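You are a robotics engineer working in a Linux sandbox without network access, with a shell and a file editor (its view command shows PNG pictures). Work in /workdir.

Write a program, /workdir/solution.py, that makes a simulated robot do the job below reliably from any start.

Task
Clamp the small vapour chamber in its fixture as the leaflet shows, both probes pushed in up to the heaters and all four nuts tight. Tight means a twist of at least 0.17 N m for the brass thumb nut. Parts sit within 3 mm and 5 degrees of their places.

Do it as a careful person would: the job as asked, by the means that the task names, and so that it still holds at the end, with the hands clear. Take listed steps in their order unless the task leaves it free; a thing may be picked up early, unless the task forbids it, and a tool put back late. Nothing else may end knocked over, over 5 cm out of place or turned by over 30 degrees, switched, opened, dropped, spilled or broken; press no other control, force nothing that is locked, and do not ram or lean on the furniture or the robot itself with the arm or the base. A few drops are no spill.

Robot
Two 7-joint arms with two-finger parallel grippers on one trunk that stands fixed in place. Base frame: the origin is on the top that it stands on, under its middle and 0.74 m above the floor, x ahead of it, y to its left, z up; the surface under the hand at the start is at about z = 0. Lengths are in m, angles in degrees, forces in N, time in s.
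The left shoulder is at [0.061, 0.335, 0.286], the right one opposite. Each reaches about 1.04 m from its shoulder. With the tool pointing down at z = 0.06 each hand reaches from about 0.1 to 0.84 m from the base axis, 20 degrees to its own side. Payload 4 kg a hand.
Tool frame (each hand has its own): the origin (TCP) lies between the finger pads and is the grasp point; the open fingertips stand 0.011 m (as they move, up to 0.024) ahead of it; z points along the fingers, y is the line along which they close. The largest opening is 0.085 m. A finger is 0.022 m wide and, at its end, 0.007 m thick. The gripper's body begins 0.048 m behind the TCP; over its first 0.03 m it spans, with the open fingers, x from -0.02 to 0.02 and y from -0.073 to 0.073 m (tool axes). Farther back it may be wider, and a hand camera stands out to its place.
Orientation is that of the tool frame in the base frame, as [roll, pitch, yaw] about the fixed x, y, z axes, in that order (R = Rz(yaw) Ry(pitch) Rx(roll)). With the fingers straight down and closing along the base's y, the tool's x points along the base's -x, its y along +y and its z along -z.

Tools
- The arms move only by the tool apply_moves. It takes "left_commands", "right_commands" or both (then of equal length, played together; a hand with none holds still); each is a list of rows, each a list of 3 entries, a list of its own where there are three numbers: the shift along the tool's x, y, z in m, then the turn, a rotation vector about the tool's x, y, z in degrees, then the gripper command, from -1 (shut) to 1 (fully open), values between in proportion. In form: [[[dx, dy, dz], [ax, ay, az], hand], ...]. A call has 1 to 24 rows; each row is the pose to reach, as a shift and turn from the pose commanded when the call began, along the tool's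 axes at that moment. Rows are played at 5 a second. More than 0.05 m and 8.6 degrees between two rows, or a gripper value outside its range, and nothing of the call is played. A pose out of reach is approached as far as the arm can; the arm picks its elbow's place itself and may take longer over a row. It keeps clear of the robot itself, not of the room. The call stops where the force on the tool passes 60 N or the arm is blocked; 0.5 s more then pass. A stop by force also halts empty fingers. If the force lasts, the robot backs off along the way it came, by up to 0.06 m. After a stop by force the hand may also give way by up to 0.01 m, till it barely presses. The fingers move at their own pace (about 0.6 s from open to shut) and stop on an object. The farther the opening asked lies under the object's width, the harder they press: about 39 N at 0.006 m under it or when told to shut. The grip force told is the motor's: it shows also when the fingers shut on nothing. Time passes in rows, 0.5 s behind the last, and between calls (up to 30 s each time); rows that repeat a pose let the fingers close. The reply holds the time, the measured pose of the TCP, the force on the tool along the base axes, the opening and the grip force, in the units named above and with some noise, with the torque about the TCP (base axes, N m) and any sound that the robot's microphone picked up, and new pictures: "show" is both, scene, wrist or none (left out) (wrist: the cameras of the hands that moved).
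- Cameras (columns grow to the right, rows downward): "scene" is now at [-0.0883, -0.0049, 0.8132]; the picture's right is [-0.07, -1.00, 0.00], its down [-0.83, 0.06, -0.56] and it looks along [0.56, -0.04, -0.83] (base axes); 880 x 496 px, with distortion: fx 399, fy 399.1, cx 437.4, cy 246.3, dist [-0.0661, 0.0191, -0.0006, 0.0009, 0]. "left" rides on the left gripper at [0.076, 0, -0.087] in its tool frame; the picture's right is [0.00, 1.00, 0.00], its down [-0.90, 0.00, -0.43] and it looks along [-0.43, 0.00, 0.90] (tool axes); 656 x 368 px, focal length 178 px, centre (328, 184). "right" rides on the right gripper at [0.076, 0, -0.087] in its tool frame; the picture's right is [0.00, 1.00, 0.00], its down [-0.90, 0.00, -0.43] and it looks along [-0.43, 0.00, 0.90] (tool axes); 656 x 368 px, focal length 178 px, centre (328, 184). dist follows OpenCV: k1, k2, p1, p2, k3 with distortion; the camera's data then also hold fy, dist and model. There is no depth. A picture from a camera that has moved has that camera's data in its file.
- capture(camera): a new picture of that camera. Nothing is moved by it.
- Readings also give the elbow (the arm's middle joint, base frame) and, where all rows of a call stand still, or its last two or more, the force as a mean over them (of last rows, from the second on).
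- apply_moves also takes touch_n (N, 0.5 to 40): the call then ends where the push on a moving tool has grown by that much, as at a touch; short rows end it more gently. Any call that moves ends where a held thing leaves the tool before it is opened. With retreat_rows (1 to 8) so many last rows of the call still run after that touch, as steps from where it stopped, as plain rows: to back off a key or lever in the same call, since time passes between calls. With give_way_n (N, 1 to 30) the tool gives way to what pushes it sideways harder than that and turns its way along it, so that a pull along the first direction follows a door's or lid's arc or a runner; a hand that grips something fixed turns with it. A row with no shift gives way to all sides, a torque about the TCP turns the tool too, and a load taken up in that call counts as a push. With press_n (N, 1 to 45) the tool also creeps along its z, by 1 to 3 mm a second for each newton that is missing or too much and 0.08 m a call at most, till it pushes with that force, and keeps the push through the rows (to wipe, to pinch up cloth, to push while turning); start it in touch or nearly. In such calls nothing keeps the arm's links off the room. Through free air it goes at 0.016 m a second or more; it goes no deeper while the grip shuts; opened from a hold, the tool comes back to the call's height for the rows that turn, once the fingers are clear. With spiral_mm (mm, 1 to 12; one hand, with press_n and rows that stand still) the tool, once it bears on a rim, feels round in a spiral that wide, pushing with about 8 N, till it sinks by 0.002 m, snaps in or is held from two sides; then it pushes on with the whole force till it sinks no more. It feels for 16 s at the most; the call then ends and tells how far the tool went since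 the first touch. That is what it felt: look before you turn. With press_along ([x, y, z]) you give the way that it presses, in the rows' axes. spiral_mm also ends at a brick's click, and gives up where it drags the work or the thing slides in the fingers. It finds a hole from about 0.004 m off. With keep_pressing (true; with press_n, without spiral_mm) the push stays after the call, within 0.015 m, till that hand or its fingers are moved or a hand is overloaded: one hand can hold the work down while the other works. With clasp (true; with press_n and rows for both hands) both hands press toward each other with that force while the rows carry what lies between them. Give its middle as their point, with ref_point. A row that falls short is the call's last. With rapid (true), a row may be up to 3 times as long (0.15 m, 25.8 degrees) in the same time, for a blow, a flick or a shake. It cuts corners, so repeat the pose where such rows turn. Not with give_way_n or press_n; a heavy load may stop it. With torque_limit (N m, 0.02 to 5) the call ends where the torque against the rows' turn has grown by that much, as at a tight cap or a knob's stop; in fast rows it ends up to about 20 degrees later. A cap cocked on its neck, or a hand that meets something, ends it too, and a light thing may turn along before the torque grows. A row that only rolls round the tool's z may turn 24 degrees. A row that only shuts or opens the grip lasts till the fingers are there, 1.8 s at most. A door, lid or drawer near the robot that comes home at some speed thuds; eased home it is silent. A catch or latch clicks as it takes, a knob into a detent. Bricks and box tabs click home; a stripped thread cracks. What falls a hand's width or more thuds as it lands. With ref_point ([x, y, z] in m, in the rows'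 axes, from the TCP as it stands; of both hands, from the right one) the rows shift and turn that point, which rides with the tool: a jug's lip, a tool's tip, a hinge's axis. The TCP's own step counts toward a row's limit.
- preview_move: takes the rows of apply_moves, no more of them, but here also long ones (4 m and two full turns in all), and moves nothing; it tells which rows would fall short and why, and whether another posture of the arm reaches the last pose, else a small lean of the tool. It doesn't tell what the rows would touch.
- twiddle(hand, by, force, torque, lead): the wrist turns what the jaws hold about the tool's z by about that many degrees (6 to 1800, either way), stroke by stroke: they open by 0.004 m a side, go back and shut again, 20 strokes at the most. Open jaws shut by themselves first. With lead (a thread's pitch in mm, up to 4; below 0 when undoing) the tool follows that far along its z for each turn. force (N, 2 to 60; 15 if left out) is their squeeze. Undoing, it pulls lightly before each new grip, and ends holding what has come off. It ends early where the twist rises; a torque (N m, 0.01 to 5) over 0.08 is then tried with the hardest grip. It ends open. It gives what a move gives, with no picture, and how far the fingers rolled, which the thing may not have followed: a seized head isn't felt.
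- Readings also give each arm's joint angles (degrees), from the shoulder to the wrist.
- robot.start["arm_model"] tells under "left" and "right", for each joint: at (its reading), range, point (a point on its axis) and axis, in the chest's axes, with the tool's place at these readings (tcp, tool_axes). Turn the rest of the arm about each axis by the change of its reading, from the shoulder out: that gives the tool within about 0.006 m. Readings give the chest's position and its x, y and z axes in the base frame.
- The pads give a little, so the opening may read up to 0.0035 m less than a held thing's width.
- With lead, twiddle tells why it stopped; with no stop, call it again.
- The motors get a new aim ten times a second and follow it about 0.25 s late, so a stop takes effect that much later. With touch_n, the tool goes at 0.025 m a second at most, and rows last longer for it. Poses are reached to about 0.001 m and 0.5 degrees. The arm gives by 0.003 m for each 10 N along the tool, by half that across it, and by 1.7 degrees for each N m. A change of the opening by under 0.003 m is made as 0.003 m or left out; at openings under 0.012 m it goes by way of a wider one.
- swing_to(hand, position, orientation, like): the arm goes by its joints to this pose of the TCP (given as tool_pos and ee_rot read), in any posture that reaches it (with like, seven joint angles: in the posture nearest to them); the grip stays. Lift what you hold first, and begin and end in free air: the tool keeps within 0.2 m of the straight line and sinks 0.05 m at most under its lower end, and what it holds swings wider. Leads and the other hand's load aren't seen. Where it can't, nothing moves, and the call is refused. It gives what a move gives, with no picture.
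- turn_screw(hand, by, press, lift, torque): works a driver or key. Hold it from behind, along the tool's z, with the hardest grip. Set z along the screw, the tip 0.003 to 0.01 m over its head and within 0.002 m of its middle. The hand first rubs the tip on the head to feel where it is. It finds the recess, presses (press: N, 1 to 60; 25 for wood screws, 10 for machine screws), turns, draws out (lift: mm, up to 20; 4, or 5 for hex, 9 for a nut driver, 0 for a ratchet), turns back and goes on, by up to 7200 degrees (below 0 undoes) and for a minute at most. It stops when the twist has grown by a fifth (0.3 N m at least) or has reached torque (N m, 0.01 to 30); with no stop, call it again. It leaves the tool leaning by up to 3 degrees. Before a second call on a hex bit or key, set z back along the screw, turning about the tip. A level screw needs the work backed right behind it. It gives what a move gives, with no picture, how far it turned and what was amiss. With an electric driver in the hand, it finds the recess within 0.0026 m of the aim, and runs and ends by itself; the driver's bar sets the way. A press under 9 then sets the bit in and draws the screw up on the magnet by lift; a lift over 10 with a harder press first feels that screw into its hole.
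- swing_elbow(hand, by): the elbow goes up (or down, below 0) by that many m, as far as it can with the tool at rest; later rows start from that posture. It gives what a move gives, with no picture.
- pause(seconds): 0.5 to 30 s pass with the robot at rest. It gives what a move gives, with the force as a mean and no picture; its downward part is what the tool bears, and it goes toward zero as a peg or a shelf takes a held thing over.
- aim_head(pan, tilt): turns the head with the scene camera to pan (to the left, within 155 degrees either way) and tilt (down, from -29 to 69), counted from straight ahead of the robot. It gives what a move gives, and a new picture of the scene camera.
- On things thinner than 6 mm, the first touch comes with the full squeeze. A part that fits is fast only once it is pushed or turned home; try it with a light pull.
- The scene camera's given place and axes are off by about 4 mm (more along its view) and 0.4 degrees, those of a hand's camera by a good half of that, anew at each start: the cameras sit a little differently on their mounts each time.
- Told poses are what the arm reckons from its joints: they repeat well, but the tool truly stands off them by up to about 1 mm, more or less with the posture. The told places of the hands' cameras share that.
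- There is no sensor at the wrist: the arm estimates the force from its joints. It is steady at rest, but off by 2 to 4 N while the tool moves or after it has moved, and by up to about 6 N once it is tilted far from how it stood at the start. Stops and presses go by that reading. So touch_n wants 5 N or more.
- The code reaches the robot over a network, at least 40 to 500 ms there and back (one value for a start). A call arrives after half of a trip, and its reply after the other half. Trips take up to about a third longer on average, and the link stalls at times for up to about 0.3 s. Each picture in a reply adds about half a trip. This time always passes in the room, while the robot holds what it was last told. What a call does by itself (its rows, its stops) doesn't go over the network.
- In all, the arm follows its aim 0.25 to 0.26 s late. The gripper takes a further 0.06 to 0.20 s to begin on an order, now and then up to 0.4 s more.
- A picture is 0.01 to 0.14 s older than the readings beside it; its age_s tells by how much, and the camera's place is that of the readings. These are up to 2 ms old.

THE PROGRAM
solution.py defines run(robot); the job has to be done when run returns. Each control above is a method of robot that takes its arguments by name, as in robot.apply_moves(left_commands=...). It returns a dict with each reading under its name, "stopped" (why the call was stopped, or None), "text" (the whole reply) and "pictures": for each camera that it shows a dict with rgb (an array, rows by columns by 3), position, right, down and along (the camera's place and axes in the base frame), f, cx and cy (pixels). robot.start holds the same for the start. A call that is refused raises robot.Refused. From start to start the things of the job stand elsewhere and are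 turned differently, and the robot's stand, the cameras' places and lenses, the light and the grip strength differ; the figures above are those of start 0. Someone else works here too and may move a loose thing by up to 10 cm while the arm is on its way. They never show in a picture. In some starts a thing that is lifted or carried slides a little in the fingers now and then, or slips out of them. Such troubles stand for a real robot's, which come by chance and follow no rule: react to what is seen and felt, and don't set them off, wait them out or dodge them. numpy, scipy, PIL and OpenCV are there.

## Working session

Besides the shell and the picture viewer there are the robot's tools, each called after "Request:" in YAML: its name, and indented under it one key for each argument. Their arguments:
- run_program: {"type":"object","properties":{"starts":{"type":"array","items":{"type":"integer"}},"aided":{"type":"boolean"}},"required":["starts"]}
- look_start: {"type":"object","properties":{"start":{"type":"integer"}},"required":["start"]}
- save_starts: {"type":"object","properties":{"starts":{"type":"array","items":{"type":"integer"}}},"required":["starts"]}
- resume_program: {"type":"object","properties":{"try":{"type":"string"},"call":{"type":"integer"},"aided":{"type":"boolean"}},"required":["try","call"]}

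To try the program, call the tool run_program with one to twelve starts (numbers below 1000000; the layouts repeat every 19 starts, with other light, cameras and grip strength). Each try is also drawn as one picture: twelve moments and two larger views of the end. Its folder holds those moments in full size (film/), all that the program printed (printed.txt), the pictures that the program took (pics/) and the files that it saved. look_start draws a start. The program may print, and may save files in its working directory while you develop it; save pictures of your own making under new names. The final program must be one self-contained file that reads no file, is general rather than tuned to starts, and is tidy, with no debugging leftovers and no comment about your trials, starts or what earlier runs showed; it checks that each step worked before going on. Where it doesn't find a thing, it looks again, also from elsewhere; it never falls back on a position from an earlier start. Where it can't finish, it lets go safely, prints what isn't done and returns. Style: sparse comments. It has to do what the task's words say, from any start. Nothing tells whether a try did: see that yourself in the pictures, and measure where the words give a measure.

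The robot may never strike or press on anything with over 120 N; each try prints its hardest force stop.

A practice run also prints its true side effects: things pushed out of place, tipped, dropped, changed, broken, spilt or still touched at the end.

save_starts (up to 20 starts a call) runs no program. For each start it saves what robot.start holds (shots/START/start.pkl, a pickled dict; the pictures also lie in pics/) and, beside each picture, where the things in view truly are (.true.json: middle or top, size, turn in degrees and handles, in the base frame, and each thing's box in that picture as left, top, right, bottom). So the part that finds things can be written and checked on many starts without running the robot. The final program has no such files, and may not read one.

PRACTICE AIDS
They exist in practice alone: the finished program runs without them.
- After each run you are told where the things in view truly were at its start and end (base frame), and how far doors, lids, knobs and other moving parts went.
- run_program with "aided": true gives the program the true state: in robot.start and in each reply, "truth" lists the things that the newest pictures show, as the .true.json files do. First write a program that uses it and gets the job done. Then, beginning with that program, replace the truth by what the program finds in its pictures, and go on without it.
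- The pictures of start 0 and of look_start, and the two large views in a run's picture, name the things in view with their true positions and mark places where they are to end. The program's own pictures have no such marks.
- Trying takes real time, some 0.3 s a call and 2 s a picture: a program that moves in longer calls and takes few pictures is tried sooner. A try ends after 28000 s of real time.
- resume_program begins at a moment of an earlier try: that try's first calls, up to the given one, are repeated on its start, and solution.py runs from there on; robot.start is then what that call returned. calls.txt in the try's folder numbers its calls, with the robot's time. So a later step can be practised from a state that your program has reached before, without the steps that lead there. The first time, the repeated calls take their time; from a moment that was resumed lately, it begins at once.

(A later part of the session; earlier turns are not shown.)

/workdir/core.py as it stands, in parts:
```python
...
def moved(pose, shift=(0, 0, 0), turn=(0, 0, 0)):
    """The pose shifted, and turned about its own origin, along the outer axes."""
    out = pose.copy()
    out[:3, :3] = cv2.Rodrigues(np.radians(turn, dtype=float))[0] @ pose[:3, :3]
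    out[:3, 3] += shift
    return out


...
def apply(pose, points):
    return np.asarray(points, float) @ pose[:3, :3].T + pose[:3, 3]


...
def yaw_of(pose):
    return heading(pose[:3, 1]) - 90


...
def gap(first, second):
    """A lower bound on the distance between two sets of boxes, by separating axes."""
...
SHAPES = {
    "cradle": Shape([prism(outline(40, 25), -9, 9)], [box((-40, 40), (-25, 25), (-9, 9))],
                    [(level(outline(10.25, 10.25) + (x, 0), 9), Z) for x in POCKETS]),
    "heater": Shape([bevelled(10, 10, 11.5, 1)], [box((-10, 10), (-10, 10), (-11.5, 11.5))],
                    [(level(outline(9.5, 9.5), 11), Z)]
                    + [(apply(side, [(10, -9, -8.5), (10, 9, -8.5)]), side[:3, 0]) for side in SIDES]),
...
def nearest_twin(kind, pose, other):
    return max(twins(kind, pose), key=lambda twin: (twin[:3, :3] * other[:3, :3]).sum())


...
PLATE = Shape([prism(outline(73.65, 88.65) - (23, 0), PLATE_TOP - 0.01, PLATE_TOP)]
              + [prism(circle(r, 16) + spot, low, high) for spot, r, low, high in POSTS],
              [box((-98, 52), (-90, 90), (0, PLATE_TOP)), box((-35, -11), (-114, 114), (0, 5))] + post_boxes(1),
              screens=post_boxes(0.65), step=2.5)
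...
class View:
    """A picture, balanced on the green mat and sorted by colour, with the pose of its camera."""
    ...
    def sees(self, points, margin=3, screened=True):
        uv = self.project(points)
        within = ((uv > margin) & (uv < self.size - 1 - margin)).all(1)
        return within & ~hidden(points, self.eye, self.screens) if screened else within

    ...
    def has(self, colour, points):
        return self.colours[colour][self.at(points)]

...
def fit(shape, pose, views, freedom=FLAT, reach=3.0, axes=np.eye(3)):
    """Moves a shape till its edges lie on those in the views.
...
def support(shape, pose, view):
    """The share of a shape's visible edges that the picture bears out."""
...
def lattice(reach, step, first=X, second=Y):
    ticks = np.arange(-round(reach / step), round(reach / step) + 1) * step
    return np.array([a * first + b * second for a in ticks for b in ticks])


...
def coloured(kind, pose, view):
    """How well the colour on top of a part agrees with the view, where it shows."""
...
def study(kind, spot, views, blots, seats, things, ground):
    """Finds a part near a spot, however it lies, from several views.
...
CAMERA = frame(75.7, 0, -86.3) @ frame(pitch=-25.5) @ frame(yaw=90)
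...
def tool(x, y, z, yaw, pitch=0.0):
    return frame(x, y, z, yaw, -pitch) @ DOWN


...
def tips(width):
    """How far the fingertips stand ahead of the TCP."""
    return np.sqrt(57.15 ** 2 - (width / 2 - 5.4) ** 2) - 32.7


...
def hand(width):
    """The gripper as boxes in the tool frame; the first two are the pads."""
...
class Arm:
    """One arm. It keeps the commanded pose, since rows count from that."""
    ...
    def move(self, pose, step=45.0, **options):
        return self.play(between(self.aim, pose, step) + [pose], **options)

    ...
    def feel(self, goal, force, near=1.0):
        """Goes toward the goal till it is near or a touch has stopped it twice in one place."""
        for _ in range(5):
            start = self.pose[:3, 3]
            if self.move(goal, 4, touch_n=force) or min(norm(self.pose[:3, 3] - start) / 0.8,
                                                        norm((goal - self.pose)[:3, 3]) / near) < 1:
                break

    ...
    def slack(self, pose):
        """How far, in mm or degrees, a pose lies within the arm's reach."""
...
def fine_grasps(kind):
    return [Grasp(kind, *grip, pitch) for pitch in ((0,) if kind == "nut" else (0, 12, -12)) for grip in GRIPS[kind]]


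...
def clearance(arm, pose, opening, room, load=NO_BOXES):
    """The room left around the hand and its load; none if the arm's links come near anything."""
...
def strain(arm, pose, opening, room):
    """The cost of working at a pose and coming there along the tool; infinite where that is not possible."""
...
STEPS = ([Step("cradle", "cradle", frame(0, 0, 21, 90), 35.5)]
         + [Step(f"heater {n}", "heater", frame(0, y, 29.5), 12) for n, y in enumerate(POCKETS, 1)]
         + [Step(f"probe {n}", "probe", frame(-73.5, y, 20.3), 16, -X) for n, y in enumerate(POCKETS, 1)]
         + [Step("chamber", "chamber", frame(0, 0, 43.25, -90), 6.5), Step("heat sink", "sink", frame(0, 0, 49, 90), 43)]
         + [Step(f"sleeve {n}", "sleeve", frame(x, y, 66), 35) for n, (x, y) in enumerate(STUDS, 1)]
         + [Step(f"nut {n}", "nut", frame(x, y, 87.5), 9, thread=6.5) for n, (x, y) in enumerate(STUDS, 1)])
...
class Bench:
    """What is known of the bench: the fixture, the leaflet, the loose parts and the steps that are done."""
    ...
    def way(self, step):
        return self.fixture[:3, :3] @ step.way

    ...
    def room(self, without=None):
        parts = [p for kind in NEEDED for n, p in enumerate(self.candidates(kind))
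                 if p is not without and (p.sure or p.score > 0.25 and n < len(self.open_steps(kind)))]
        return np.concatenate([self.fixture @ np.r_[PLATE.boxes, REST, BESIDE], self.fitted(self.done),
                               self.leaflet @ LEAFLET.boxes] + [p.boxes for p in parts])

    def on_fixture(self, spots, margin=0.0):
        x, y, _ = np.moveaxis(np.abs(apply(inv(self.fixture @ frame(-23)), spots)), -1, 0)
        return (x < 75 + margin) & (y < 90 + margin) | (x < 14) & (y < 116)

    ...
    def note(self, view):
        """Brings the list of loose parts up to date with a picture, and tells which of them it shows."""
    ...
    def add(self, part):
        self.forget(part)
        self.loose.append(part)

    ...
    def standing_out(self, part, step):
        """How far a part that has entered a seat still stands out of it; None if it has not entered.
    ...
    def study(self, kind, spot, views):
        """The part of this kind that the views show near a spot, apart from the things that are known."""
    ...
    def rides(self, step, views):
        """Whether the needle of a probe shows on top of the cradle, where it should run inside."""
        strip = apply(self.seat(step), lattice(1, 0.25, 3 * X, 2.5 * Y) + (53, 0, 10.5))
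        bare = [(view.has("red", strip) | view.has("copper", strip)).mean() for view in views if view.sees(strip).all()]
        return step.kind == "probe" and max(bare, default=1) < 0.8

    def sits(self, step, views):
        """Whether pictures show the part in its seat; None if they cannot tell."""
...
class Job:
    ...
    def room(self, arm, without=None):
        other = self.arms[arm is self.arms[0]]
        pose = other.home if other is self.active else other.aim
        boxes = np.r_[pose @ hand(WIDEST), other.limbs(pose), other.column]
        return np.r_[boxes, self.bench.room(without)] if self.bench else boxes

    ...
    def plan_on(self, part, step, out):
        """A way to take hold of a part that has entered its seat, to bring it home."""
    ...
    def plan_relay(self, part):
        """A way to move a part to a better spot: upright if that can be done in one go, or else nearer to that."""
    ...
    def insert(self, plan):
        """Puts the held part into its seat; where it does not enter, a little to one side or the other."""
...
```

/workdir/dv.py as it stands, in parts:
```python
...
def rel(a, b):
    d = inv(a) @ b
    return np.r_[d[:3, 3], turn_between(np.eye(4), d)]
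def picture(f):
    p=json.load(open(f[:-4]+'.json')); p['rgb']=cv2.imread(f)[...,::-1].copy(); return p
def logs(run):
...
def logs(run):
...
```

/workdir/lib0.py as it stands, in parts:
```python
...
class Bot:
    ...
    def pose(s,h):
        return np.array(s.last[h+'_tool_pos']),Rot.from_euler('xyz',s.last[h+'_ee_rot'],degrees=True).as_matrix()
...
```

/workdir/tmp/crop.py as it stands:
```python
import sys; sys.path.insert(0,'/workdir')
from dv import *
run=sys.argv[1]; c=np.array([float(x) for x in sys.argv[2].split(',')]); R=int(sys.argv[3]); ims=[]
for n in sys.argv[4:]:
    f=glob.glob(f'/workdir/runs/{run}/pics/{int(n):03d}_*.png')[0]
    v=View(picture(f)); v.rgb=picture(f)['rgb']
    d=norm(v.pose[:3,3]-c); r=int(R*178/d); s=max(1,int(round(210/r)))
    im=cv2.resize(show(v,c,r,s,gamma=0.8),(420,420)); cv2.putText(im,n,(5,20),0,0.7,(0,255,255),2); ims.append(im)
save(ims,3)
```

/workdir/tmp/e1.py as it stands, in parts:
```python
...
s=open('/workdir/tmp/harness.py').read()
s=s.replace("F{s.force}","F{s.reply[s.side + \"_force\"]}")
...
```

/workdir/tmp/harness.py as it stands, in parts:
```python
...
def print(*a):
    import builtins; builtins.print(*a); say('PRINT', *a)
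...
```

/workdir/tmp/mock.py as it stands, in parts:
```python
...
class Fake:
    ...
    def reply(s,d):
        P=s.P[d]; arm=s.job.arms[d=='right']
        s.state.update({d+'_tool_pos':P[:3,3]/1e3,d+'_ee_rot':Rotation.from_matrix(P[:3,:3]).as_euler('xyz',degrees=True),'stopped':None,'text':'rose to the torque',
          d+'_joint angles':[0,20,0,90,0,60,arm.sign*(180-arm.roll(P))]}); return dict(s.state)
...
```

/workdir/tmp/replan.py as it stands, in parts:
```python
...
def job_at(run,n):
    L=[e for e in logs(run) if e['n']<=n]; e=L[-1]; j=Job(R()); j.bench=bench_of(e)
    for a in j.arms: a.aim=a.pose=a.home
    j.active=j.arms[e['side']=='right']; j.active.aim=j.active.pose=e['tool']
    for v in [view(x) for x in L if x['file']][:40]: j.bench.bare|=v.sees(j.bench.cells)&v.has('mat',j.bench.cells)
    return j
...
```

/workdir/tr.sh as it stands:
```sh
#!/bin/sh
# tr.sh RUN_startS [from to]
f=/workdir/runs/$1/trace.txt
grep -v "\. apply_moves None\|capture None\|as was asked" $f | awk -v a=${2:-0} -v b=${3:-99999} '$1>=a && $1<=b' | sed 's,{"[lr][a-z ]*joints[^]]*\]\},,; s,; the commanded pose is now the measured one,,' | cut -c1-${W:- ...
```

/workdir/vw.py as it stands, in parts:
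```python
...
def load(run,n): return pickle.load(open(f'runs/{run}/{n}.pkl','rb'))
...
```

```bash
cd /workdir; cat tmp/st.py | head -40; cat src/d_plan.py
```

```text
"""re-run study on logged locate views: st.py RUN[:n,n] ..."""
import sys; sys.path.insert(0,"/workdir")
from dv import *
import time
def bench_of(e):
    b=Bench(e['fixture'],e['leaflet'],[(0,0),(61,335),(61,-335)]); b.done=[s for s in STEPS if s.name in e['done']]; b.loose=[Part(*x) for x in e['loose']]; return b
def cases(run):
    L=logs(run); out=[]
    for line in open(f'/workdir/runs/{run}/trace.txt'):
        w=line.split()
        if len(w)>3 and w[2]=='study':
            import re
            n=int(w[0]); es=[e for e in L if (out[-1][0] if out else 0)<e['n']<=n][-3:]; es=[e for e in es if 'locate' in e['tag']]
            out.append([n,es,w[3].split('[')[0],np.array(re.findall(r'-?[\d.]+',line.split('[')[1].split(']')[0]),float)])
    return [c for c in out if c[2] in NEEDED and c[1] and all(e['file'] for e in c[1])]
def truth_of(es,kind,b):
    T={}
    for e in es:
        for n,P,t in truths(e):
            if n==kind: T[tuple(P[:3,3].round(-1))]=(P,t)
    return [(P,t) for P,t in T.values() if not any(s.kind==kind and norm(b.seat(s)[:3,3]-P[:3,3])<4 for s in b.done) and not any(p.kind==kind and p.score>.55 and p.on_mat and distance(p.pose,P)<6 for p in b.loose)]
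def true_tilt(P): return np.degrees(np.arccos(np.clip(P[2,2],-1,1)))
def centre(part):
    return apply(part.pose,dict(probe=(24,0,0),chamber=(7,0,0),sink=(0,0,12)).get(part.kind,(0,0,0)))
if __name__=='__main__':
  ims=[]
  for a in sys.argv[1:]:
    run,_,ns=a.partition(':')
    for n,es,kind,spot in cases(run):
        if ns and str(n) not in ns.split(','): continue
        b=bench_of(es[-1]); vs=[view(e) for e in es]; t0=time.time(); p=b.study(kind,spot,vs)
        T=truth_of(es,kind,b); T.sort(key=lambda x:norm(np.array(x[1]['centre'])*1e3-(p.spot if p else spot)))
        msg=f'{run} {n} {kind} '+(f's{p.score:.2f} F{apply(inv(b.fixture),p.spot).round()} tilt{true_tilt(p.pose):.0f}' if p else 'NONE')
        bad=True
        if T:
            t=T[0][1]; c=np.array(t['centre'])*1e3; msg+=f" | true F{apply(inv(b.fixture),c).round()} tilt{t['tilt']}"
            if p:
                dt=abs(true_tilt(p.pose)-t['tilt']); dt=min(dt,abs(180-true_tilt(p.pose)-t['tilt'])) if kind=='sleeve' else dt*(kind!='probe')
                msg+=f' err{norm(centre(p)-c):.1f}'; bad=norm(centre(p)-c)>3 or dt>8 or p.score<.3
        print(msg,f'{time.time()-t0:.0f}s','BAD'*bool(bad),flush=True)


# ---------------------------------------------------------------- planning

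# How a part is held to be fitted: the hand's yaw on it, where the fingertips go, and the width between them.
GRIPS = {
    "cradle": [(0, (0, 0, -4), 50), (90, (0, 0, -4), 80)],
    "heater": [(0, (x, 0, 4.5), 20) for x in (0, 2.5, -2.5)],
    "probe": [(180, (0, 0, -5), 16), (0, (0, 0, -5), 16)],
    "chamber": [(0, (0, 0, -1.8), 50), (180, (0, 0, -1.8), 50), (90, (0, -5.5, -1.8), 80), (-90, (0, -5.5, -1.8), 80)],
    "sink": [(0, (0, 0, 10), 50), (90, (0, 0, 10), 80)],
    "sleeve": [(0, (0, 0, 0), 16)],
    "nut": [(0, (0, 0, -3), 25)],
}
STAND_OFF = 48
LIFT = 10
STEEPEST = 64


class Grasp:
    """A way to hold a part: offset is the tool's pose in the part's frame."""

    def __init__(self, kind, yaw, spot, width, pitch=0.0, roll=0.0):
        self.width, self.cost = width, 0.0
        self.opening = min(WIDEST, width + 10)
        self.release = min(WIDEST, width + 5)
        low = spot[2] - 11 * abs(np.sin(np.radians(pitch)))
        bottom = {"chamber": -1.8, "sink": 7}.get(kind, 2 - SHAPES[kind].half[2])
        lift = max(0, bottom - low) * (abs(pitch) < STEEPEST and not roll)
        self.offset = frame(roll=roll) @ backed(tool(*(spot + lift * Z), yaw, pitch), tips(width))


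def fine_grasps(kind):
    return [Grasp(kind, *grip, pitch) for pitch in ((0,) if kind == "nut" else (0, 12, -12)) for grip in GRIPS[kind]]


@functools.cache
def rough_grasps(kind):
    """All the ways to hold a part well enough to put it somewhere else."""
    shape, grasps = SHAPES[kind], {}
    sides = {(yaw, spot[1], width, 0) for yaw, spot, width in GRIPS[kind]}
    sides |= {(yaw, 0, 25, 0) for yaw in (20, -20) if kind == "heater"}
    sides |= {(0, 0, 2 * shape.half[2], 90)} if kind in ("heater", "sleeve", "nut") else set()
    for (yaw, y, width, roll), pitch in itertools.product(sorted(sides), [*range(-180, 180, 15), 8, -8]):
        flats = FINS if kind == "sink" else shape.boxes[0]
        if not SYMMETRY[kind]:
            flats = np.diag([5, 5, shape.half[2], 1]) if roll else flats @ np.diag([0.2, 0.2, 1, 1])
        pad = lattice(1, 0.1, 11 * X, 15 * Z) + (tips(width) - 15) * Z
        axes = tool(0, 0, 0, yaw, pitch)[:3, :3]
        for back, aside in itertools.product((-6, 0, 4, 8, 16, 28), (0, 0.4, -0.4)):
            spot = flats[:3, 3] + y * Y + axes @ (aside * shape.half[:2].min(), 0, -back)
            grasp = Grasp(kind, yaw, spot, width, pitch, roll)
            touch = apply(grasp.offset, pad)
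            touch = touch[(np.abs(apply(inv(flats), touch)) < 1).all(1)]
            if len(touch) >= 8 and gap(grasp.offset @ hand(grasp.opening), shape.boxes) > 1:
                grasp.cost = 100 / (len(touch) + 6) + norm(touch.mean(0) - flats[:3, 3]) / 8 + 4 * (yaw % 90 > 0)
                grasps[grasp.offset.round().tobytes()] = grasp
    return list(grasps.values())


def slant(poses):
    """How far tools lean from pointing straight down; infinite beyond what will do over a bench."""
    angle = np.degrees(np.arccos(np.clip(-poses[..., 2, 2], -1, 1)))
    return np.where(angle < STEEPEST, angle, np.inf)


def turnings(part, stance):
    """The ways to take a part so that it can be put down in that stance, as (least cost, grasp, twin pose), the best first."""
    picks, puts = twins(part.kind, part.pose), twins(part.kind, stance)
    ways = [(grasp.cost + (lean + slant(puts @ grasp.offset).min()) / 8, grasp, pick)
            for grasp in rough_grasps(part.kind) for pick, lean in zip(picks, slant(picks @ grasp.offset)) if lean < np.inf]
    return sorted((way for way in ways if way[0] < np.inf), key=lambda way: way[0])


def clearance(arm, pose, opening, room, load=NO_BOXES):
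    """The room left around the hand and its load; none if the arm's links come near anything."""
    boxes = pose @ hand(opening)
    heights = corners(boxes)[..., 2]
    if heights.min() < -0.8 or gap(arm.limbs(pose), room) < 8:
        return -1.0
    return min(gap(np.r_[boxes, pose @ load], np.r_[room, TRUNK, arm.column]), heights[4:].min())


def strain(arm, pose, opening, room):
    """The cost of working at a pose and coming there along the tool; infinite where that is not possible."""
    if slant(pose) == np.inf or arm.slack(pose) < 0:
        return np.inf
    slack, free = min(arm.slack(pose), arm.slack(backed(pose, STAND_OFF))), np.inf
    for by, up in ((0, 0), (0.5, 0), (1, 0), (1, 120)):
        free = min(free, clearance(arm, moved(backed(pose, by * STAND_OFF), up * Z), opening, room))
        if slack < 0 or free < 0.3:
            return np.inf
    setbacks = sum(2 + 6 * (norm(turn_between(pose, p)) < 25) for p in arm.shunned if distance(pose, p) < 60)
    return (slant(pose) / 8 + 12 / (free + 1) + 60 / (slack + 10) + max(0.0, abs(arm.roll(pose) - 180) - 130) / 20
            + max(0.0, -arm.sign * pose[1, 3] / 100) + setbacks)


def options(arm, kind, pose, grasp, opening, room):
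    """The feasible ways to have a part at that pose in that grasp, as (cost, twin pose)."""
    costs = [(strain(arm, twin @ grasp.offset, opening, room), twin) for twin in twins(kind, pose)]
    return [c for c in costs if c[0] < np.inf]


def strokes(arm, part, room):
    """Ways to draw a part into the open with the shut fingertips on top of it, as (cost, start, end)."""
    body = part.boxes[:1]
    top = body[0, :3, 3] + Z / np.abs(inv(body[0])[:3, 2]).max()
    walls = room[corners(room)[..., 2].max(1) > part.spot[2]]
    for pitch, yaw in itertools.product((0, 20, -20), range(0, 360, 30)):
        start = backed(tool(*top, yaw, pitch), tips(0))
        cost = strain(arm, start, 0, room)
        for way in level(circle(1, 12), 0) if cost < np.inf else ():
            for far in range(6, 56, 6):
                end, free = moved(start, far * way), gap(frame(*far * way) @ body, walls)
                if free < min(0, gap(body, walls)) - 1.5 or clearance(arm, end, 0, room) < 0.3:
                    break
                yield cost / 3 + far / 20 - min(free, 20) + 8 * sum(distance(end, p) < 20 for p in arm.shunned), start, end


def vantages(arm, spot, height, sight, room):
    """Tool poses from which the hand's camera has a spot in that line of sight, the easiest first."""
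    poses = []
    for pitch, yaw in itertools.product((0, 20, -20, 40), range(0, 360, 20)):
        pose = tool(0, 0, 0, yaw, pitch)
        line = pose[:3, :3] @ (*sight, 1)
        pose[:3, 3] = spot + line * height / line[2] - pose[:3, :3] @ CAMERA[:3, 3]
        if arm.slack(pose) > 0 and clearance(arm, pose, WIDEST, room) > 18:
            cost = abs(pitch) / 5 + 60 / (arm.slack(pose) + 10) + abs(arm.roll(pose) - 180) / 100
            poses.append((cost + abs(wrap(yaw - yaw_of(arm.aim))) / 80, pose))
    return [pose for _, pose in sorted(poses, key=lambda p: p[0])]


def track(arm, start, stops, goal, step):
    """Poses from start to goal by way of the stops; the tool has done its turning before the last stretch."""
    points = np.array([start[:2, 3], *stops, goal[:2, 3]])
    marks = np.r_[0, np.cumsum(norm(np.diff(points, axis=0), axis=1) + 0.01)]
    turned, spin = max(marks[-1] - 110, 0.3 * marks[-1]), arm.spin(start, goal)
    poses, share = [start], 0.0
    for mark in np.union1d(marks[1:], turned):
        before, share = share, min(1.0, mark / turned)
        pose = blend(start, goal, share, spin)
        pose[:2, 3] = [np.interp(mark, marks, p) for p in points.T]
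        pose[2, 3] = np.interp(mark, marks[[0, -1]], (start[2, 3], goal[2, 3]))
        poses += between(poses[-1], pose, step, (share - before) * spin)
    return poses


def flight(arm, start, stops, goal, opening, load, room):
    """A track raised just enough to clear everything, and its cost.

    A load is kept low and over bare mat, where a fall does least harm.
    """
    step, margin, floor = (22, 10, LIFT) if len(load) else (40, 18, 45)
    poses = track(arm, start, stops, goal, step)
    least = min(0, arm.slack(start), arm.slack(goal)) - 5
    ends = [(max(clearance(arm, moved(end, up * Z), opening, room, load) for up in (0, 20, 40)), end) for end in (start, goal)]
    body = np.r_[hand(opening), load]
    heights, lowest = [], []
    for pose in poses:
        lowest.append(pose[2, 3] + floor - corners(pose @ body)[..., 2].min())
        z = lowest[-1] if len(load) else max(lowest[-1], pose[2, 3])
        while z > lowest[-1] + 25 and arm.slack(at_height(pose, z + 25)) < least:
            z -= 25
        needed = min([margin] + [free - 1 + 0.1 * distance(pose, end) for free, end in ends])
        while (free := clearance(arm, at_height(pose, z), opening, room, load)) < needed:
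            z += max(3, needed - free, (z - lowest[-1]) / 8)
            if z > SAFE_HEIGHT + 60:
                return np.inf, None
        if arm.slack(at_height(pose, z)) < least:
            return np.inf, None
        heights.append(z)
    count = np.arange(len(poses))
    heights = (heights - step * np.maximum(0, np.abs(count - count[:, None]) - 1) * 1.5).max(1)
    poses = [start] + [at_height(p, z) for p, z in zip(poses, heights)] + [goal]
    if min(arm.slack(p) for p in poses) < least:
        return np.inf, None
    over = [len(load) and gap(moved(p, (low - z - floor + 2) * Z) @ load, room) < 8 for p, z, low in zip(poses[1:], heights, lowest)]
    lengths = norm(np.diff([p[:3, 3] for p in poses], axis=0), axis=1)
    risks = 1 + (heights - lowest) / 20 + 4 * np.array(over)
    rows = [p for a, b in zip(poses, poses[1:]) if not np.allclose(a, b, atol=0.01) for p in between(a, b, step + 8)]
    return lengths @ np.r_[risks, risks[-1]], rows + [goal]


def routes(arm, start, goal, opening, load, room):
    """Ways through free air from start to goal, the best first."""
    a, b = start[:2, 3], goal[:2, 3]
    gates = list(b + circle(150, 8))
    vias = list((a + b) / 2 + circle(60 + 0.25 * norm(b - a), 8))
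    vias += [p for p in arm.shoulder[:2] + circle(430, 12) if p[0] > arm.shoulder[0] + 100]
    choices = [(p,) for p in gates + vias] + list(itertools.product(vias, gates))
    choices = [()] + sorted(choices, key=lambda stops: norm(np.diff([a, *stops, b], axis=0), axis=1).sum() + 60 * len(stops))
    batch = 24 if len(load) else 1
    for first in range(0, 72, batch):
        found = [flight(arm, start, stops, goal, opening, load, room) for stops in choices[first:first + batch]]
        yield from (rows for cost, rows in sorted(found, key=lambda f: f[0]) if rows)
```

```bash
cd /workdir; cat > tmp/rebuild.py <<'EOF'
"""views of an unlogged run, calibrated from a logged run on the same start"""
import sys; sys.path.insert(0,"/workdir"); sys.path.insert(0,"/workdir/tmp")
from st import *
class Old:
    def __init__(s,run,ref):
        s.run=run; L=logs(ref); s.last={side:[e for e in L if e['side']==side][-1] for side in ('left','right')}
        s.fix={side:[e for e in L if e['side']==side and 'gauge' not in e['tag']][0]['fixture'] for side in ('left','right')}
    def view(s,n,width=85):
        f=glob.glob(f'/workdir/runs/{s.run}/pics/{n:03d}_*.png')[0]; side='left' if 'left' in f else 'right'; e=s.last[side]
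        p=picture(f); v=View(p); v.rgb=p['rgb']; v.tool=v.pose@inv(CAMERA); v.side=side
        ef=View(picture(e['file'])).pose@inv(CAMERA); v.tool[:3,3]+=(e['tool']-ef)[:3,3]
        v.pose=v.tool@inv(e['tool'])@e['pose']; v.screens=v.tool@hand(width)[:7]; return v
    def bench(s,side,ndone):
        b=Bench(s.fix[side],s.last[side]['leaflet'],[(0,0),(61,335),(61,-335)]); b.done=STEPS[:ndone]; return b
def detail(b,step,views):
    seat, shape = b.seat(step), SHAPES[step.kind]
    poses = [fit(shape, moved(seat, out * b.way(step)), views, (1.5, 1.5, 1.5 * (len(views) > 1), 0, 0, 1.5), 2) for out in ((0, 3, 6, 9) if len(views) > 1 else (0,))]
    strip = apply(seat, lattice(1, 0.25, 3 * X, 2.5 * Y) + (53, 0, 10.5))
    print(step.name,'sits',b.sits(step,views),'rides',b.rides(step,views),[round(float((v.has('red',strip)|v.has('copper',strip)).mean()),2) for v in views if v.sees(strip).all()])
    for p in poses: print('   ',rel(seat,p),[round(support(shape,p,v),2) for v in views],[round(float(coloured(step.kind,p,v)),2) for v in views])
if __name__=='__main__':
    o=Old('024_start110','029_start110'); b=o.bench('right',4)
    detail(b,STEPS[4],[o.view(188,21)])
    vs=[o.view(n) for n in (188,191,194)]
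    for v in vs: print(v.tool[:3,3],yaw_of(v.tool))
    detail(b,STEPS[4],vs)
    p=b.study('probe',b.seat(STEPS[4])[:3,3],vs); print(rel(b.seat(STEPS[4]),nearest_twin('probe',p.pose,b.seat(STEPS[4]))),p.score,b.standing_out(p,STEPS[4]))
EOF
OMP_NUM_THREADS=1 python3 tmp/rebuild.py
```

```text
probe 2 sits True rides False [1.0]
    [ 0.64  0.3   0.    0.    0.   -0.02] [0.6] [1.0]
[267.3   -9.07 144.11] -179.68645424546767
[200.6  114.43 143.61] -179.68933036655784
[ 323.08 -139.95  143.75] -159.84761451873567
probe 2 sits True rides False [1.0, 1.0]
    [ 0.4   0.13 -1.91  0.    0.   -0.38] [0.59, 0.55, 0.41] [1.0, 1.0, 1.0]
    [-1.92  0.19 -2.07  0.    0.   -0.44] [0.55, 0.54, 0.48] [1.0, 1.0, 1.0]
    [-7.76  0.16 -2.    0.    0.   -0.42] [0.54, 0.5, 0.4] [1.0, 1.0, 1.0]
    [-7.82  0.18 -2.02  0.    0.   -0.49] [0.53, 0.51, 0.4] [1.0, 1.0, 1.0]
[-1.77  0.18 -0.3   0.    0.   -0.17] 0.6733605179597081 1.7677058860095969
```

```bash
cd /workdir; cat tmp/replan.py; W=170 ./tr.sh 029_start110 100 175; grep -h "insert probe" runs/0{19,29}_*/trace.txt | cut -c1-120
```

```text
"""rebuild the job at a logged call: replan.job_at(RUN, n)"""
import sys; sys.path.insert(0,"/workdir"); sys.path.insert(0,"/workdir/tmp")
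from dv import *
from st import bench_of
import time
class R:
    class Refused(Exception): pass
    def __init__(s): s.start=pickle.load(open('/workdir/shots/0/start.pkl','rb'))
    def preview_move(s,**k): return {}
def job_at(run,n):
    L=[e for e in logs(run) if e['n']<=n]; e=L[-1]; j=Job(R()); j.bench=bench_of(e)
    for a in j.arms: a.aim=a.pose=a.home
    j.active=j.arms[e['side']=='right']; j.active.aim=j.active.pose=e['tool']
    for v in [view(x) for x in L if x['file']][:40]: j.bench.bare|=v.sees(j.bench.cells)&v.has('mat',j.bench.cells)
    return j
if __name__=='__main__':
    j=job_at(sys.argv[1],int(sys.argv[2])); b=j.bench; kind=sys.argv[3]
    0 and print([(p.kind,p.spot.round().tolist(),round(p.score,2)) for p in b.loose if p.score>.25])
    p=b.candidates(kind)[0]; print('free',[s.round().tolist() for s in b.free_spots(p)][:20])
    print('places',len(list(itertools.islice(j.places(p,np.eye(4)),16)))); t=time.time(); q=j.plan(p,b.open_steps(kind)[0]); print(q and (q.cost,q.place[:3,3]),time.time()-t)
 100  167.4 plan <R c7.0 heater[136.4 118.2  11.5] y23 t0 s0.76 p1.5 w20 t0,0 heater 2> 
 112  179.6 study heater [136.4 118.2  11.5] F[-234.  109.   12.]t0 s0.76 TRUTH [-233.  108.   11.]t0 
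 112  179.6 plan <R c7.0 heater[136.3 120.   12.1] y20 t0 s0.76 p1.0S w20 t0,0 heater 2> 
 117  187.0 agrees True heater[135.  120.5  12.1] y22 t0 s0.40 p1.0S 
 121  194.8 take w20.2 held [ 0.4  0.  -0.   0.   0.   0. ] j[ 62.  45. -29. 103.  32.  41.   3.] 
 126  204.0 insert heater 2 [ 0.2 -0.1  0.   0.  -0.2  0.2] 
 130  208.6 plan <R c6.6 probe[154.1  76.8   8. ] y-166 t0 s0.78 p1.2 w16 t0,0 probe 1> 
 139  220.9 take w15.8 held [ 0.   0.  -0.2  0.   0.   0. ] j[ 72.  40.  -6. 111.   7.  30. -69.] 
 149  236.9 feel [19.4  0.2 -1.7  0.2  0.1 -0.3] F[-0.5, 0.7, 0.3] 
 157  245.7 feel [19.9  0.8 -1.4 -0.1 -0.1 -0.3] F[-0.9, 2.6, -0.3] 
 165  255.3 feel [ 4.2  1.  -1.4 -0.2 -0.1 -0.1] F[-7.2, 1.3, 2.9] 
 165  255.3 insert probe 1 [-1.2 -0.1  1.4  0.2 -0.1  0.1] 
 169  260.0 plan <R c5.6 probe[ 554.9 -272.1    8. ] y-10 t0 s0.83 p1.2 w16 t0,0 probe 2> 
 198  306.3 insert probe 1 [ 1.2 -0.4 -0.3  0.2  0.3  0. ] 
 219  336.3 insert probe 2 [ 1.  -0.1 -0.3 -0.   0.2  0.1] 
 179  255.9 insert probe 1 [ 0.5  0.2 -0.3 -0.3 -0.   0. ] 
 201  287.0 insert probe 2 [-0.2 -0.3 -0.1 -0.3 -0.  -0. ] 
 125  195.6 insert probe 1 [ 1.6 -0.  -0.2 -0.1  0.  -0. ] 
 148  224.8 insert probe 2 [ 1.1  0.1  0.3 -0.1  0.3 -0.1] 
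 116  179.4 insert probe 1 [ 0.5  0.3 -0.4  0.   0.1 -0.4] 
 135  206.4 insert probe 2 [-0.7 -0.1 -0.4  0.1  0.1  0. ] 
 150  230.1 insert probe 1 [-0.1 -0.3  0.2 -0.3  0.2 -0. ] 
 177  271.0 insert probe 2 [ 1.4 -0.2 -0.3 -0.1  0.3  0.2] 
 152  262.7 insert probe 1 [ 0.9  0.1 -0.1 -0.   0.1  0.4] 
 175  302.1 insert probe 2 [ 0.8 -0.3  0.3  0.1  0.2 -0.1] 
 195  285.7 insert probe 1 [0.6 0.2 0.4 0.2 0.2 0.1] 
 220  319.5 insert probe 2 [ 1.6  0.3 -0.1 -0.1 -0.1 -0.2] 
 125  224.1 insert probe 1 [ 0.6  0.4 -0.4  0.1  0.2 -0.2] 
 146  260.6 insert probe 2 [ 1.2  0.  -0.1  0.   0.1 -0. ] 
 119  237.5 insert probe 1 [ 0.8  0.5  0.   0.1  0.2 -0.1] 
 145  286.1 insert probe 2 [ 0.1 -0.3  0.2  0.2  0.2  0. ] 
 163  246.4 insert probe 1 [ 1.  -0.2 -0.   0.1  0.2  0. ] 
 185  274.1 insert probe 2 [0.4 0.4 0.  0.1 0.5 0. ] 
 189  275.8 insert probe 1 [ 0.4 -0.2 -0.2 -0.2  0.1 -0.4] 
 211  309.7 insert probe 2 [-0.   0.4 -0.1  0.2  0.2  0. ] 
 142  230.2 insert probe 1 [ 0.8  0.3  0.2 -0.1  0.1 -0.1] 
 163  263.8 insert probe 2 [ 0.7  0.4 -0.1 -0.1 -0.   0.1] 
 121  228.4 insert probe 1 [-0.3  0.3  0.  -0.1  0.2  0.1] 
 144  273.3 insert probe 2 [-0.  -0.1  0.  -0.1  0.1  0.2] 
 168  311.3 insert probe 1 [-2.1 -0.1  0.5 -0.1  0.3 -0. ] 
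 199  366.7 insert probe 2 [ 1.   0.2  0.3 -0.1  0.1 -0.1] 
 165  255.3 insert probe 1 [-1.2 -0.1  1.4  0.2 -0.1  0.1] 
 188  295.6 insert probe 2 [ 1.2  0.1 -0.1 -0.   0.2  0.2] 
```

```bash
cd /workdir; cat > tmp/diag3.py <<'EOF'

def truth(robot, cam='right'):
    r = robot.capture(camera=cam)
    print([(t['name'][-6:], np.round(np.array(t['centre'])*1e3).tolist(), t['tilt']) for t in r.get('truth') or [] if t['name'].split()[-1] in ('cradle', 'heater', 'probe')])
def run(robot):
    robot.start['arm_model'] = robot.start.get('arm_model') or {s: {'point': [0, (0.061, y, 0)]} for s, y in (('left', .335), ('right', -.335))}
    arm = Arm(robot, 'right')
    truth(robot)
    arm.opening = 0
    arm.move(tool(370, -10, 110, 0), 30)
    for force in (6, 10, 15, 25):
        arm.move(tool(370, -10, 41 + tips(0) + 8, 0), 10)
        arm.feel(tool(370, -10, 41 + tips(0) - 3, 0), force)
        print(force, arm.pose[2, 3] - tips(0), arm.reply['right_force'])
        truth(robot)
    arm.move(tool(370, -10, 110, 0), 30)
    truth(robot)
EOF
cat core.py tmp/diag3.py > solution.py
```

```text
(no output)
```

Request:
resume_program:
  try: "024_start110"
  call: 186
  aided: true

```text
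start 110: the program ran to its end; ended at 316 s after 17 calls; force stops 0; side effects: none; picture: runs/030_start110/film.png
truly, at the start (base frame, m): heater cradle middle [0.055, 0.181, 0.009], turned 7.0 degrees; copper heater middle [0.136, 0.119, 0.012], turned 111.0 degrees; thermocouple probe middle [0.132, 0.07, 0.008], turned 103.0 degrees; copper heater middle [0.225, 0.174, 0.012], turned 67.0 degrees; thermocouple probe middle [0.578, -0.278, 0.008], turned -101.0 degrees; small vapour chamber middle [0.407, 0.187, 0.01], turned -89.0 degrees; flanged heat sink middle [0.594, 0.322, 0.016], turned 157.0 degrees; spacer sleeve middle [0.398, -0.36, 0.013], turned 84.0 degrees; spacer sleeve middle [0.193, -0.22, 0.013], turned -114.0 degrees; spacer sleeve middle [0.407, -0.107, 0.013], turned -52.0 degrees; spacer sleeve middle [0.23, -0.333, 0.013], turned -69.0 degrees; brass thumb nut middle [0.115, -0.15, 0.009], turned 36.0 degrees; brass thumb nut middle [0.435, -0.287, 0.009], turned 60.0 degrees; brass thumb nut middle [0.309, -0.113, 0.009], turned 2.0 degrees; brass thumb nut middle [0.305, -0.237, 0.009], turned -134.0 degrees; test stack leaflet middle [0.564, 0.014, 0.133], turned -90.0 degrees
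truly, at the end (base frame, m): heater cradle middle [0.37, 0.01, 0.021], turned -90.0 degrees; copper heater middle [0.369, -0.01, 0.03], turned 90.0 degrees; thermocouple probe middle [0.32, 0.03, 0.02], turned -90.0 degrees; copper heater middle [0.37, 0.03, 0.03], turned 90.0 degrees; thermocouple probe middle [0.253, 0.011, 0.012], turned -90.0 degrees; small vapour chamber middle [0.407, 0.187, 0.01], turned -89.0 degrees; flanged heat sink middle [0.594, 0.322, 0.016], turned 157.0 degrees; spacer sleeve middle [0.398, -0.36, 0.013], turned 84.0 degrees; spacer sleeve middle [0.193, -0.22, 0.013], turned -114.0 degrees; spacer sleeve middle [0.407, -0.107, 0.013], turned -52.0 degrees; spacer sleeve middle [0.23, -0.333, 0.013], turned -69.0 degrees; brass thumb nut middle [0.115, -0.15, 0.009], turned 36.0 degrees; brass thumb nut middle [0.435, -0.287, 0.009], turned 60.0 degrees; brass thumb nut middle [0.309, -0.113, 0.009], turned 2.0 degrees; brass thumb nut middle [0.305, -0.237, 0.009], turned -134.0 degrees; test stack leaflet middle [0.564, 0.014, 0.133], turned -90.0 degrees
[('cradle', [370.0, 10.0, 27.0], 7), ('heater', [371.0, -10.0, 37.0], 7), (' probe', [320.0, 30.0, 24.0], 2), ('heater', [371.0, 30.0, 33.0], 7), (' probe', [253.0, 11.0, 12.0], 5)]
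6 40.6056900911875 [-1.6, 1.4, 4.6]
[('cradle', [370.0, 9.0, 21.0], 0), ('heater', [369.0, -11.0, 29.0], 0), (' probe', [320.0, 30.0, 20.0], 0), ('heater', [370.0, 29.0, 30.0], 0), (' probe', [253.0, 11.0, 12.0], 5)]
10 40.50569009118749 [-1.8, -0.8, 7.8]
[('cradle', [370.0, 10.0, 21.0], 0), ('heater', [369.0, -11.0, 29.0], 0), (' probe', [320.0, 30.0, 20.0], 0), ('heater', [370.0, 30.0, 29.0], 0), (' probe', [253.0, 11.0, 12.0], 5)]
15 40.40569009118751 [0.1, 0.3, 5.6]
[('cradle', [370.0, 10.0, 21.0], 0), ('heater', [369.0, -10.0, 29.0], 0), (' probe', [320.0, 30.0, 20.0], 0), ('heater', [370.0, 30.0, 30.0], 0), (' probe', [253.0, 11.0, 12.0], 5)]
25 40.40569009118751 [-1.4, -0.4, 5.0]
[('cradle', [370.0, 10.0, 21.0], 0), ('heater', [369.0, -10.0, 29.0], 0), (' probe', [320.0, 30.0, 20.0], 0), ('heater', [370.0, 30.0, 30.0], 0), (' probe', [253.0, 11.0, 12.0], 5)]
[('cradle', [370.0, 10.0, 21.0], 0), ('heater', [369.0, -10.0, 30.0], 0), (' probe', [320.0, 30.0, 20.0], 0), ('heater', [370.0, 30.0, 30.0], 0), (' probe', [253.0, 11.0, 12.0], 5)]
```

```bash
cd /workdir; cp core.py solution.py; cat > tmp/t1.py <<'EOF'
import sys; sys.path.insert(0,"/workdir"); sys.path.insert(0,"/workdir/tmp")
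from rebuild import *
from replan import job_at
o=Old('024_start110','029_start110'); j=job_at('029_start110',190); b=j.bench; b.done=STEPS[:4]; print([s.name for s in b.done])
vs=[o.view(n) for n in (188,191,194)]
p=b.study('probe',b.seat(STEPS[4])[:3,3],vs); b.add(p)
for v in vs: b.note(v)
print([(q.kind,apply(inv(b.fixture),q.spot).round().tolist(),round(q.score,2),q.studied) for q in b.loose if b.on_fixture(q.spot,80)])
out=b.standing_out(p,STEPS[4]); print(out)
for fx in (0,.5,-.5):
    q=j.plan_on(p,STEPS[4],out+fx); print(q and q.cost)
q=j.plan_relay(p); print(q and (q.cost,q.place[:3,3],(q.pick@q.grasp.offset)[:3,3]))
shift=out*b.way(STEPS[4])
for arm in j.arms:
  for g in fine_grasps('probe'):
    pose=moved(b.seat(STEPS[4]),shift)@g.offset
    print(arm.side,strain(arm,pose,g.release,j.room(arm,p)),clearance(arm,pose,g.release,j.room(arm,p)),arm.slack(pose))
EOF
OMP_NUM_THREADS=1 python3 tmp/t1.py
```

```text
['cradle', 'heater 1', 'heater 2', 'probe 1']
[('sleeve', [-96.0, -81.0, 7.0], np.float64(0.19), False), ('sleeve', [67.0, 17.0, 7.0], np.float64(0.4), False), ('sleeve', [98.0, -106.0, 7.0], np.float64(0.14), False), ('probe', [-75.0, -20.0, 20.0], np.float64(0.67), True), ('sleeve', [51.0, 89.0, 7.0], np.float64(0.15), False), ('sleeve', [37.0, -118.0, 12.0], np.float64(0.87), False), ('nut', [-62.0, -123.0, 8.0], np.float64(0.82), False), ('nut', [7.0, 152.0, 8.0], np.float64(0.21), False), ('sleeve', [-39.0, 99.0, 7.0], np.float64(0.14), False), ('sleeve', [-59.0, 141.0, 7.0], np.float64(0.12), False)]
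1.7677058860095969
3.3911425533577932
3.3911425533577932
3.3911425533577932
(np.float64(7.2718628370609135), array([226.8 ,  11.1 ,   8.62]), array([294.62,  -8.42,  39.01]))
left 3.477152285173189 3.468840672549426 75.0
left 3.477152285173189 3.468840672549426 75.0
left 5.7547174453317265 2.465151098760508 75.0
left 5.755171622921582 2.465151098760508 75.0
left 5.755171622921582 2.465151098760508 75.0
left 5.813395563618908 2.465151098760508 75.0
right 3.3911425533577932 3.468840672549426 75.0
right 3.3911425533577932 3.468840672549426 75.0
right 5.6689348023112585 2.465151098760508 75.0
right 5.6689348023112585 2.465151098760508 75.0
right 5.6689348023112585 2.465151098760508 75.0
right 5.845024043275257 2.465151098760508 75.0
```

```bash
cd /workdir; cat >> tmp/t1.py <<'EOF'
q=j.plan_relay(p); print(q.place, q.pick, gap(q.place@p.shape.boxes,b.room(p)), b.fixture)
EOF
OMP_NUM_THREADS=1 python3 tmp/t1.py | tail -12; python3 tmp/crop.py 024_start110 290,10,20 90 199 206 220 223 226 250
```

```text
right 5.6689348023112585 2.465151098760508 75.0
right 5.845024043275257 2.465151098760508 75.0
[[  0.     1.     0.   226.8 ]
 [  1.    -0.    -0.    11.1 ]
 [  0.     0.    -1.     8.62]
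 [  0.     0.     0.     1.  ]] [[  1.     0.     0.   294.62]
 [  0.    -1.    -0.    -8.42]
 [  0.     0.    -1.    20.62]
 [  0.     0.     0.     1.  ]] 30.0 [[  1.    -0.     0.   369.8 ]
 [  0.     1.     0.    11.74]
 [  0.     0.     1.     0.62]
 [  0.     0.     0.     1.  ]]
```

View /workdir/tmp/a.png

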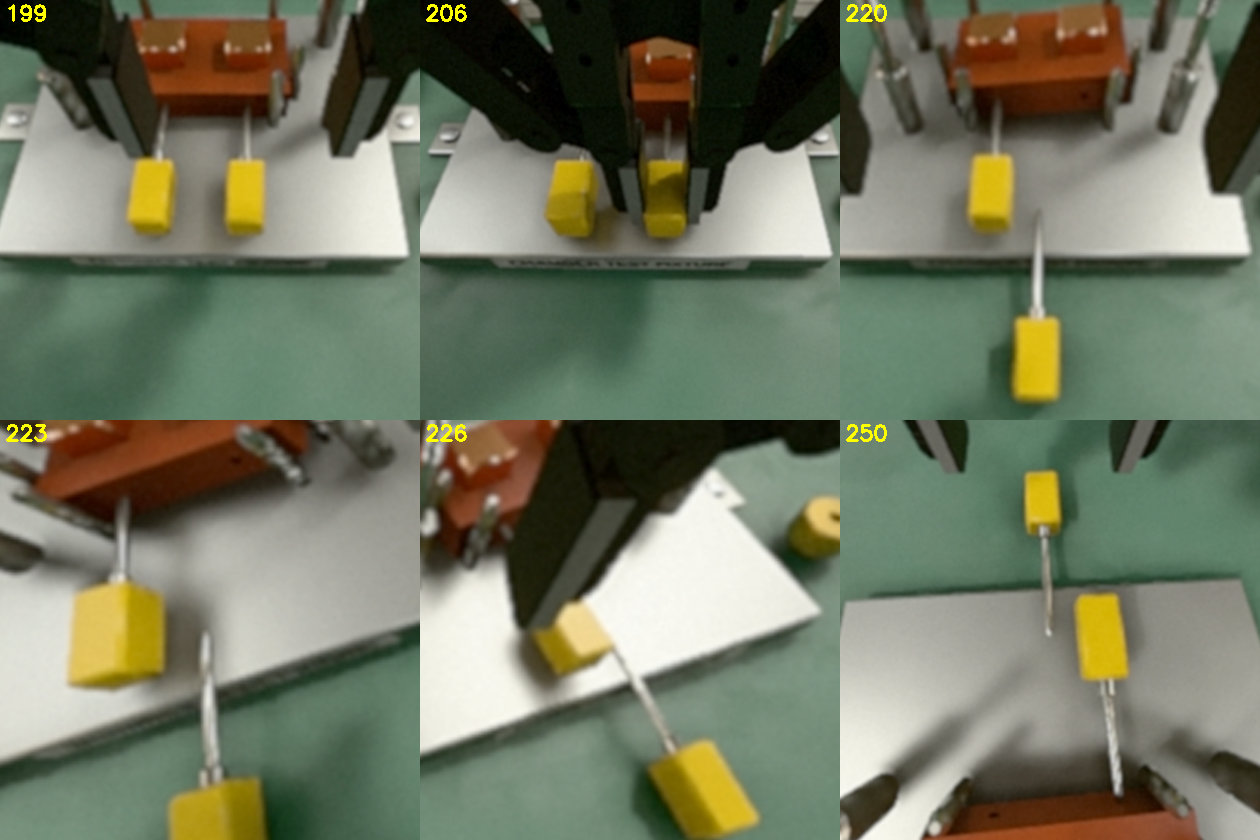

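```bash
cd /workdir; cat > tmp/t2.py <<'EOF'
import sys; sys.path.insert(0,"/workdir"); sys.path.insert(0,"/workdir/tmp")
from rebuild import *
import core
from replan import job_at
o=Old('024_start110','029_start110'); j=job_at('029_start110',190); b=j.bench; b.done=STEPS[:4]
arm=j.arms[1]; L=[e for e in logs('029_start110') if e['side']=='right']
def look(n,width):
    v=o.view(n); arm.pose=v.tool; arm.width=width
    p=picture(glob.glob(f'/workdir/runs/024_start110/pics/{n:03d}_*.png')[0]); arm.robot.capture=lambda camera:{'pictures':{'right':p}}
    w=arm.look(); w.rgb=p['rgb']; return w
W=L[0]['width']; views=[look(n,W) for n in (36,39,43)]; print(arm.mounts, rel(L[-1]['tool']@CAMERA,L[-1]['pose']))
pose=fit(PLATE,b.fixture,views[:1]); pose=fit(PLATE,pose,views,(3,3,1,0,0,2),reach=2); print(rel(b.fixture,pose)); b.fixture=pose
look(47,W) if 0 else 0
v1=look(188,21); vs=[look(n,W) for n in (188,191,194)]; print(np.array(arm.mounts))
EOF
OMP_NUM_THREADS=1 python3 tmp/t2.py; python3 - <<'EOF'
import json,glob,numpy as np
for n in (176,188,191,194,199):
    print(n,np.round(np.array(json.load(open(glob.glob(f'/workdir/runs/024_start110/pics/{n}_*.json')[0]))['position'])*1e3))
EOF
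```

```text
[array([ 0.32, -2.37,  0.04]), array([ 0.27, -2.37,  0.09]), array([ 0.18, -2.39,  0.18])] [-2.37 -0.26  0.01 -0.   -0.    0.  ]
[-0.26 -0.15  0.23  0.    0.   -0.02]
[[ 0.32 -2.37  0.04]
 [ 0.27 -2.37  0.09]
 [ 0.18 -2.39  0.18]
 [ 0.25 -2.41  0.1 ]
 [ 0.28 -2.36  0.21]
 [ 0.16 -2.36  0.28]]
176 [346.  -8. 126.]
188 [344.  -8. 230.]
191 [277. 115. 230.]
194 [ 395. -113.  230.]
199 [216.  -9. 173.]
```

```bash
cd /workdir; cat >> tmp/t2.py <<'EOF'
seen=[]
class P2(Part):
    def __init__(s,*a,**k): super().__init__(*a,**k); seen.append(s)
core.Part=P2
for spot in (b.seat(STEPS[4])[:3,3],b.seat(STEPS[4])[:3,3]+(0.7,0.3,0)):
    seen.clear(); p=b.study('probe',spot,vs)
    for q in sorted(seen,key=lambda q:-q.score)[:9]: print(round(q.score,2),rel(b.seat(STEPS[4]),nearest_twin('probe',q.pose,b.seat(STEPS[4]))),b.standing_out(q,STEPS[4]))
    print()
EOF
OMP_NUM_THREADS=1 python3 tmp/t2.py | tail -20
```

```text
0.74 [ -1.44   0.3    0.19  -1.   178.29   0.16] None
0.69 [-1.6   0.34 -2.35  0.1  -1.7   0.16] 1.595672817009766
0.69 [-1.42  0.36  0.19  0.1  -1.7   0.07] 1.4226801961974633
0.68 [-1.44  0.33 -0.3   0.    0.    0.12] 1.4427244291294539
0.68 [-1.44  0.21 -0.3   0.    0.   -1.13] 1.437517347392483
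0.64 [ 0.64  0.32 -2.03  0.05 -1.46  0.14] -0.6421885023191738
0.63 [ -1.45   0.2   -2.55  -0.74 178.62  -3.02] None
0.62 [  -1.46    0.25   -2.57    0.75  123.59 -129.08] None
0.59 [-4.31  0.3  -2.31  0.1  -1.73  0.22] 4.309918229165693

0.74 [ -1.44   0.3    0.19  -1.   178.29   0.16] None
0.69 [-1.6   0.34 -2.35  0.1  -1.7   0.16] 1.595672817009766
0.69 [-1.42  0.36  0.19  0.1  -1.7   0.07] 1.4226801961974633
0.69 [-1.45  0.31 -0.3   0.    0.    0.16] 1.4540352201491353
0.64 [ 0.64  0.32 -2.03  0.05 -1.46  0.14] -0.6421885023191738
0.63 [  -1.46    0.2    -2.59    0.54  124.19 -128.63] None
0.63 [ -1.47   0.37  -2.54  -0.75 178.7    2.73] None
0.59 [-4.31  0.3  -2.31  0.1  -1.73  0.22] 4.309918229165693
0.58 [-1.47  0.21 -2.66 -0.77  0.96  0.27] None
```

```bash
cd /workdir; for s in 100 101 102 103 104 105 106 107 108 109 111; do echo "$s: $(cat runs/024_start$s/printed.txt | tr '\n' ' ')"; done; python3 - <<'EOF'
import json,glob,os,numpy as np
run='runs/024_start104'
fs=sorted(glob.glob(run+'/pics/*.json'),key=lambda f:int(os.path.basename(f).split('_')[0]))
calls=[l.split() for l in open(run+'/calls.txt')]
caps=[c for c in calls if len(c)>3 and c[3] in('capture','aim_head')]
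fs=[f for f in fs if not os.path.basename(f).startswith('000_')]
for f,c in list(zip(fs,caps))[18:70]:
    p=json.load(open(f)); print(os.path.basename(f)[:-5],c[0],np.round(np.array(p['position'])*1e3).astype(int),end=' | ')
EOF
```

```text
100: The stack is built and clamped. 
101: Trying again: the part has slipped out of the fingers. The stack is built and clamped. 
102: Trying again: the part has slipped out of the fingers. Trying again: the part has slipped out of the fingers. The stack is built and clamped. 
103: The probe 1 is not seen in its seat. The stack is built and clamped. 
104: Trying again: the probe is caught. Trying again: the probe is caught. The stack is built and clamped. 
105: The stack is built and clamped. 
106: Trying again: the fingers closed to 0 mm on the heater. The stack is built and clamped. 
107: The stack is built and clamped. 
108: The stack is built and clamped. 
109: The stack is built and clamped. 
111: The stack is built and clamped. 
112_left 88 [587 -71 170] | 122_left 97 [587 -70 170] | 125_left 100 [748 119 174] | 132_left 106 [749 120 128] | 136_left 109 [605 -69 168] | 142_left 115 [605 -69 190] | 148_right 120 [ 797 -158  174] | 155_right 126 [ 796 -161  127] | 158_right 129 [567 -70 167] | 166_right 136 [567 -70 190] | 173_left 142 [366  29 162] | 179_left 148 [370  33 114] | 184_left 152 [531 105 127] | 194_left 161 [531  75 173] | 199_left 166 [  48 -126  174] | 207_left 173 [  36 -125  130] | 211_left 177 [491 -20 142] | 221_left 186 [500 -44 229] | 224_left 189 [610  44 229] | 228_left 192 [371 -76 230] | 231_left 195 [490 -68 178] | 238_left 201 [491 -69 130] | 245_left 208 [499 -40 229] | 249_left 212 [608  45 229] | 253_left 215 [369 -74 229] | 260_right 221 [489 -69 184] | 267_right 228 [488 -69 136] | 274_right 235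 [501 -40 230] | 278_right 238 [517 129 230] | 281_right 241 [ 502 -138  230] | 284_right 244 [490  80 174] | 290_right 249 [490  80 126] | 295_right 254 [490  74 175] | 298_right 257 [518   1 240] | 301_right 260 [387   0 241] | 304_right 263 [661 -66 240] | 307_right 266 [752 -48 155] | 315_right 273 [753 -49 108] | 318_right 276 [586 -71 166] | 324_right 282 [586 -71 194] | 328_right 285 [ 829 -115  181] | 331_right 288 [ 806 -116  255] | 334_right 291 [706  -6 255] | 337_right 294 [ 716 -272  255] | 341_right 297 [ 827 -113  182] | 348_right 304 [ 848 -123  140] | 358_right 314 [664  63 254] | 362_right 317 [563 182 256] | 365_right 320 [ 700 -122  255] | 373_left 328 [695 149 170] | 381_left 335 [696 150 122] | 385_left 339 [587 -70 220] | 
```

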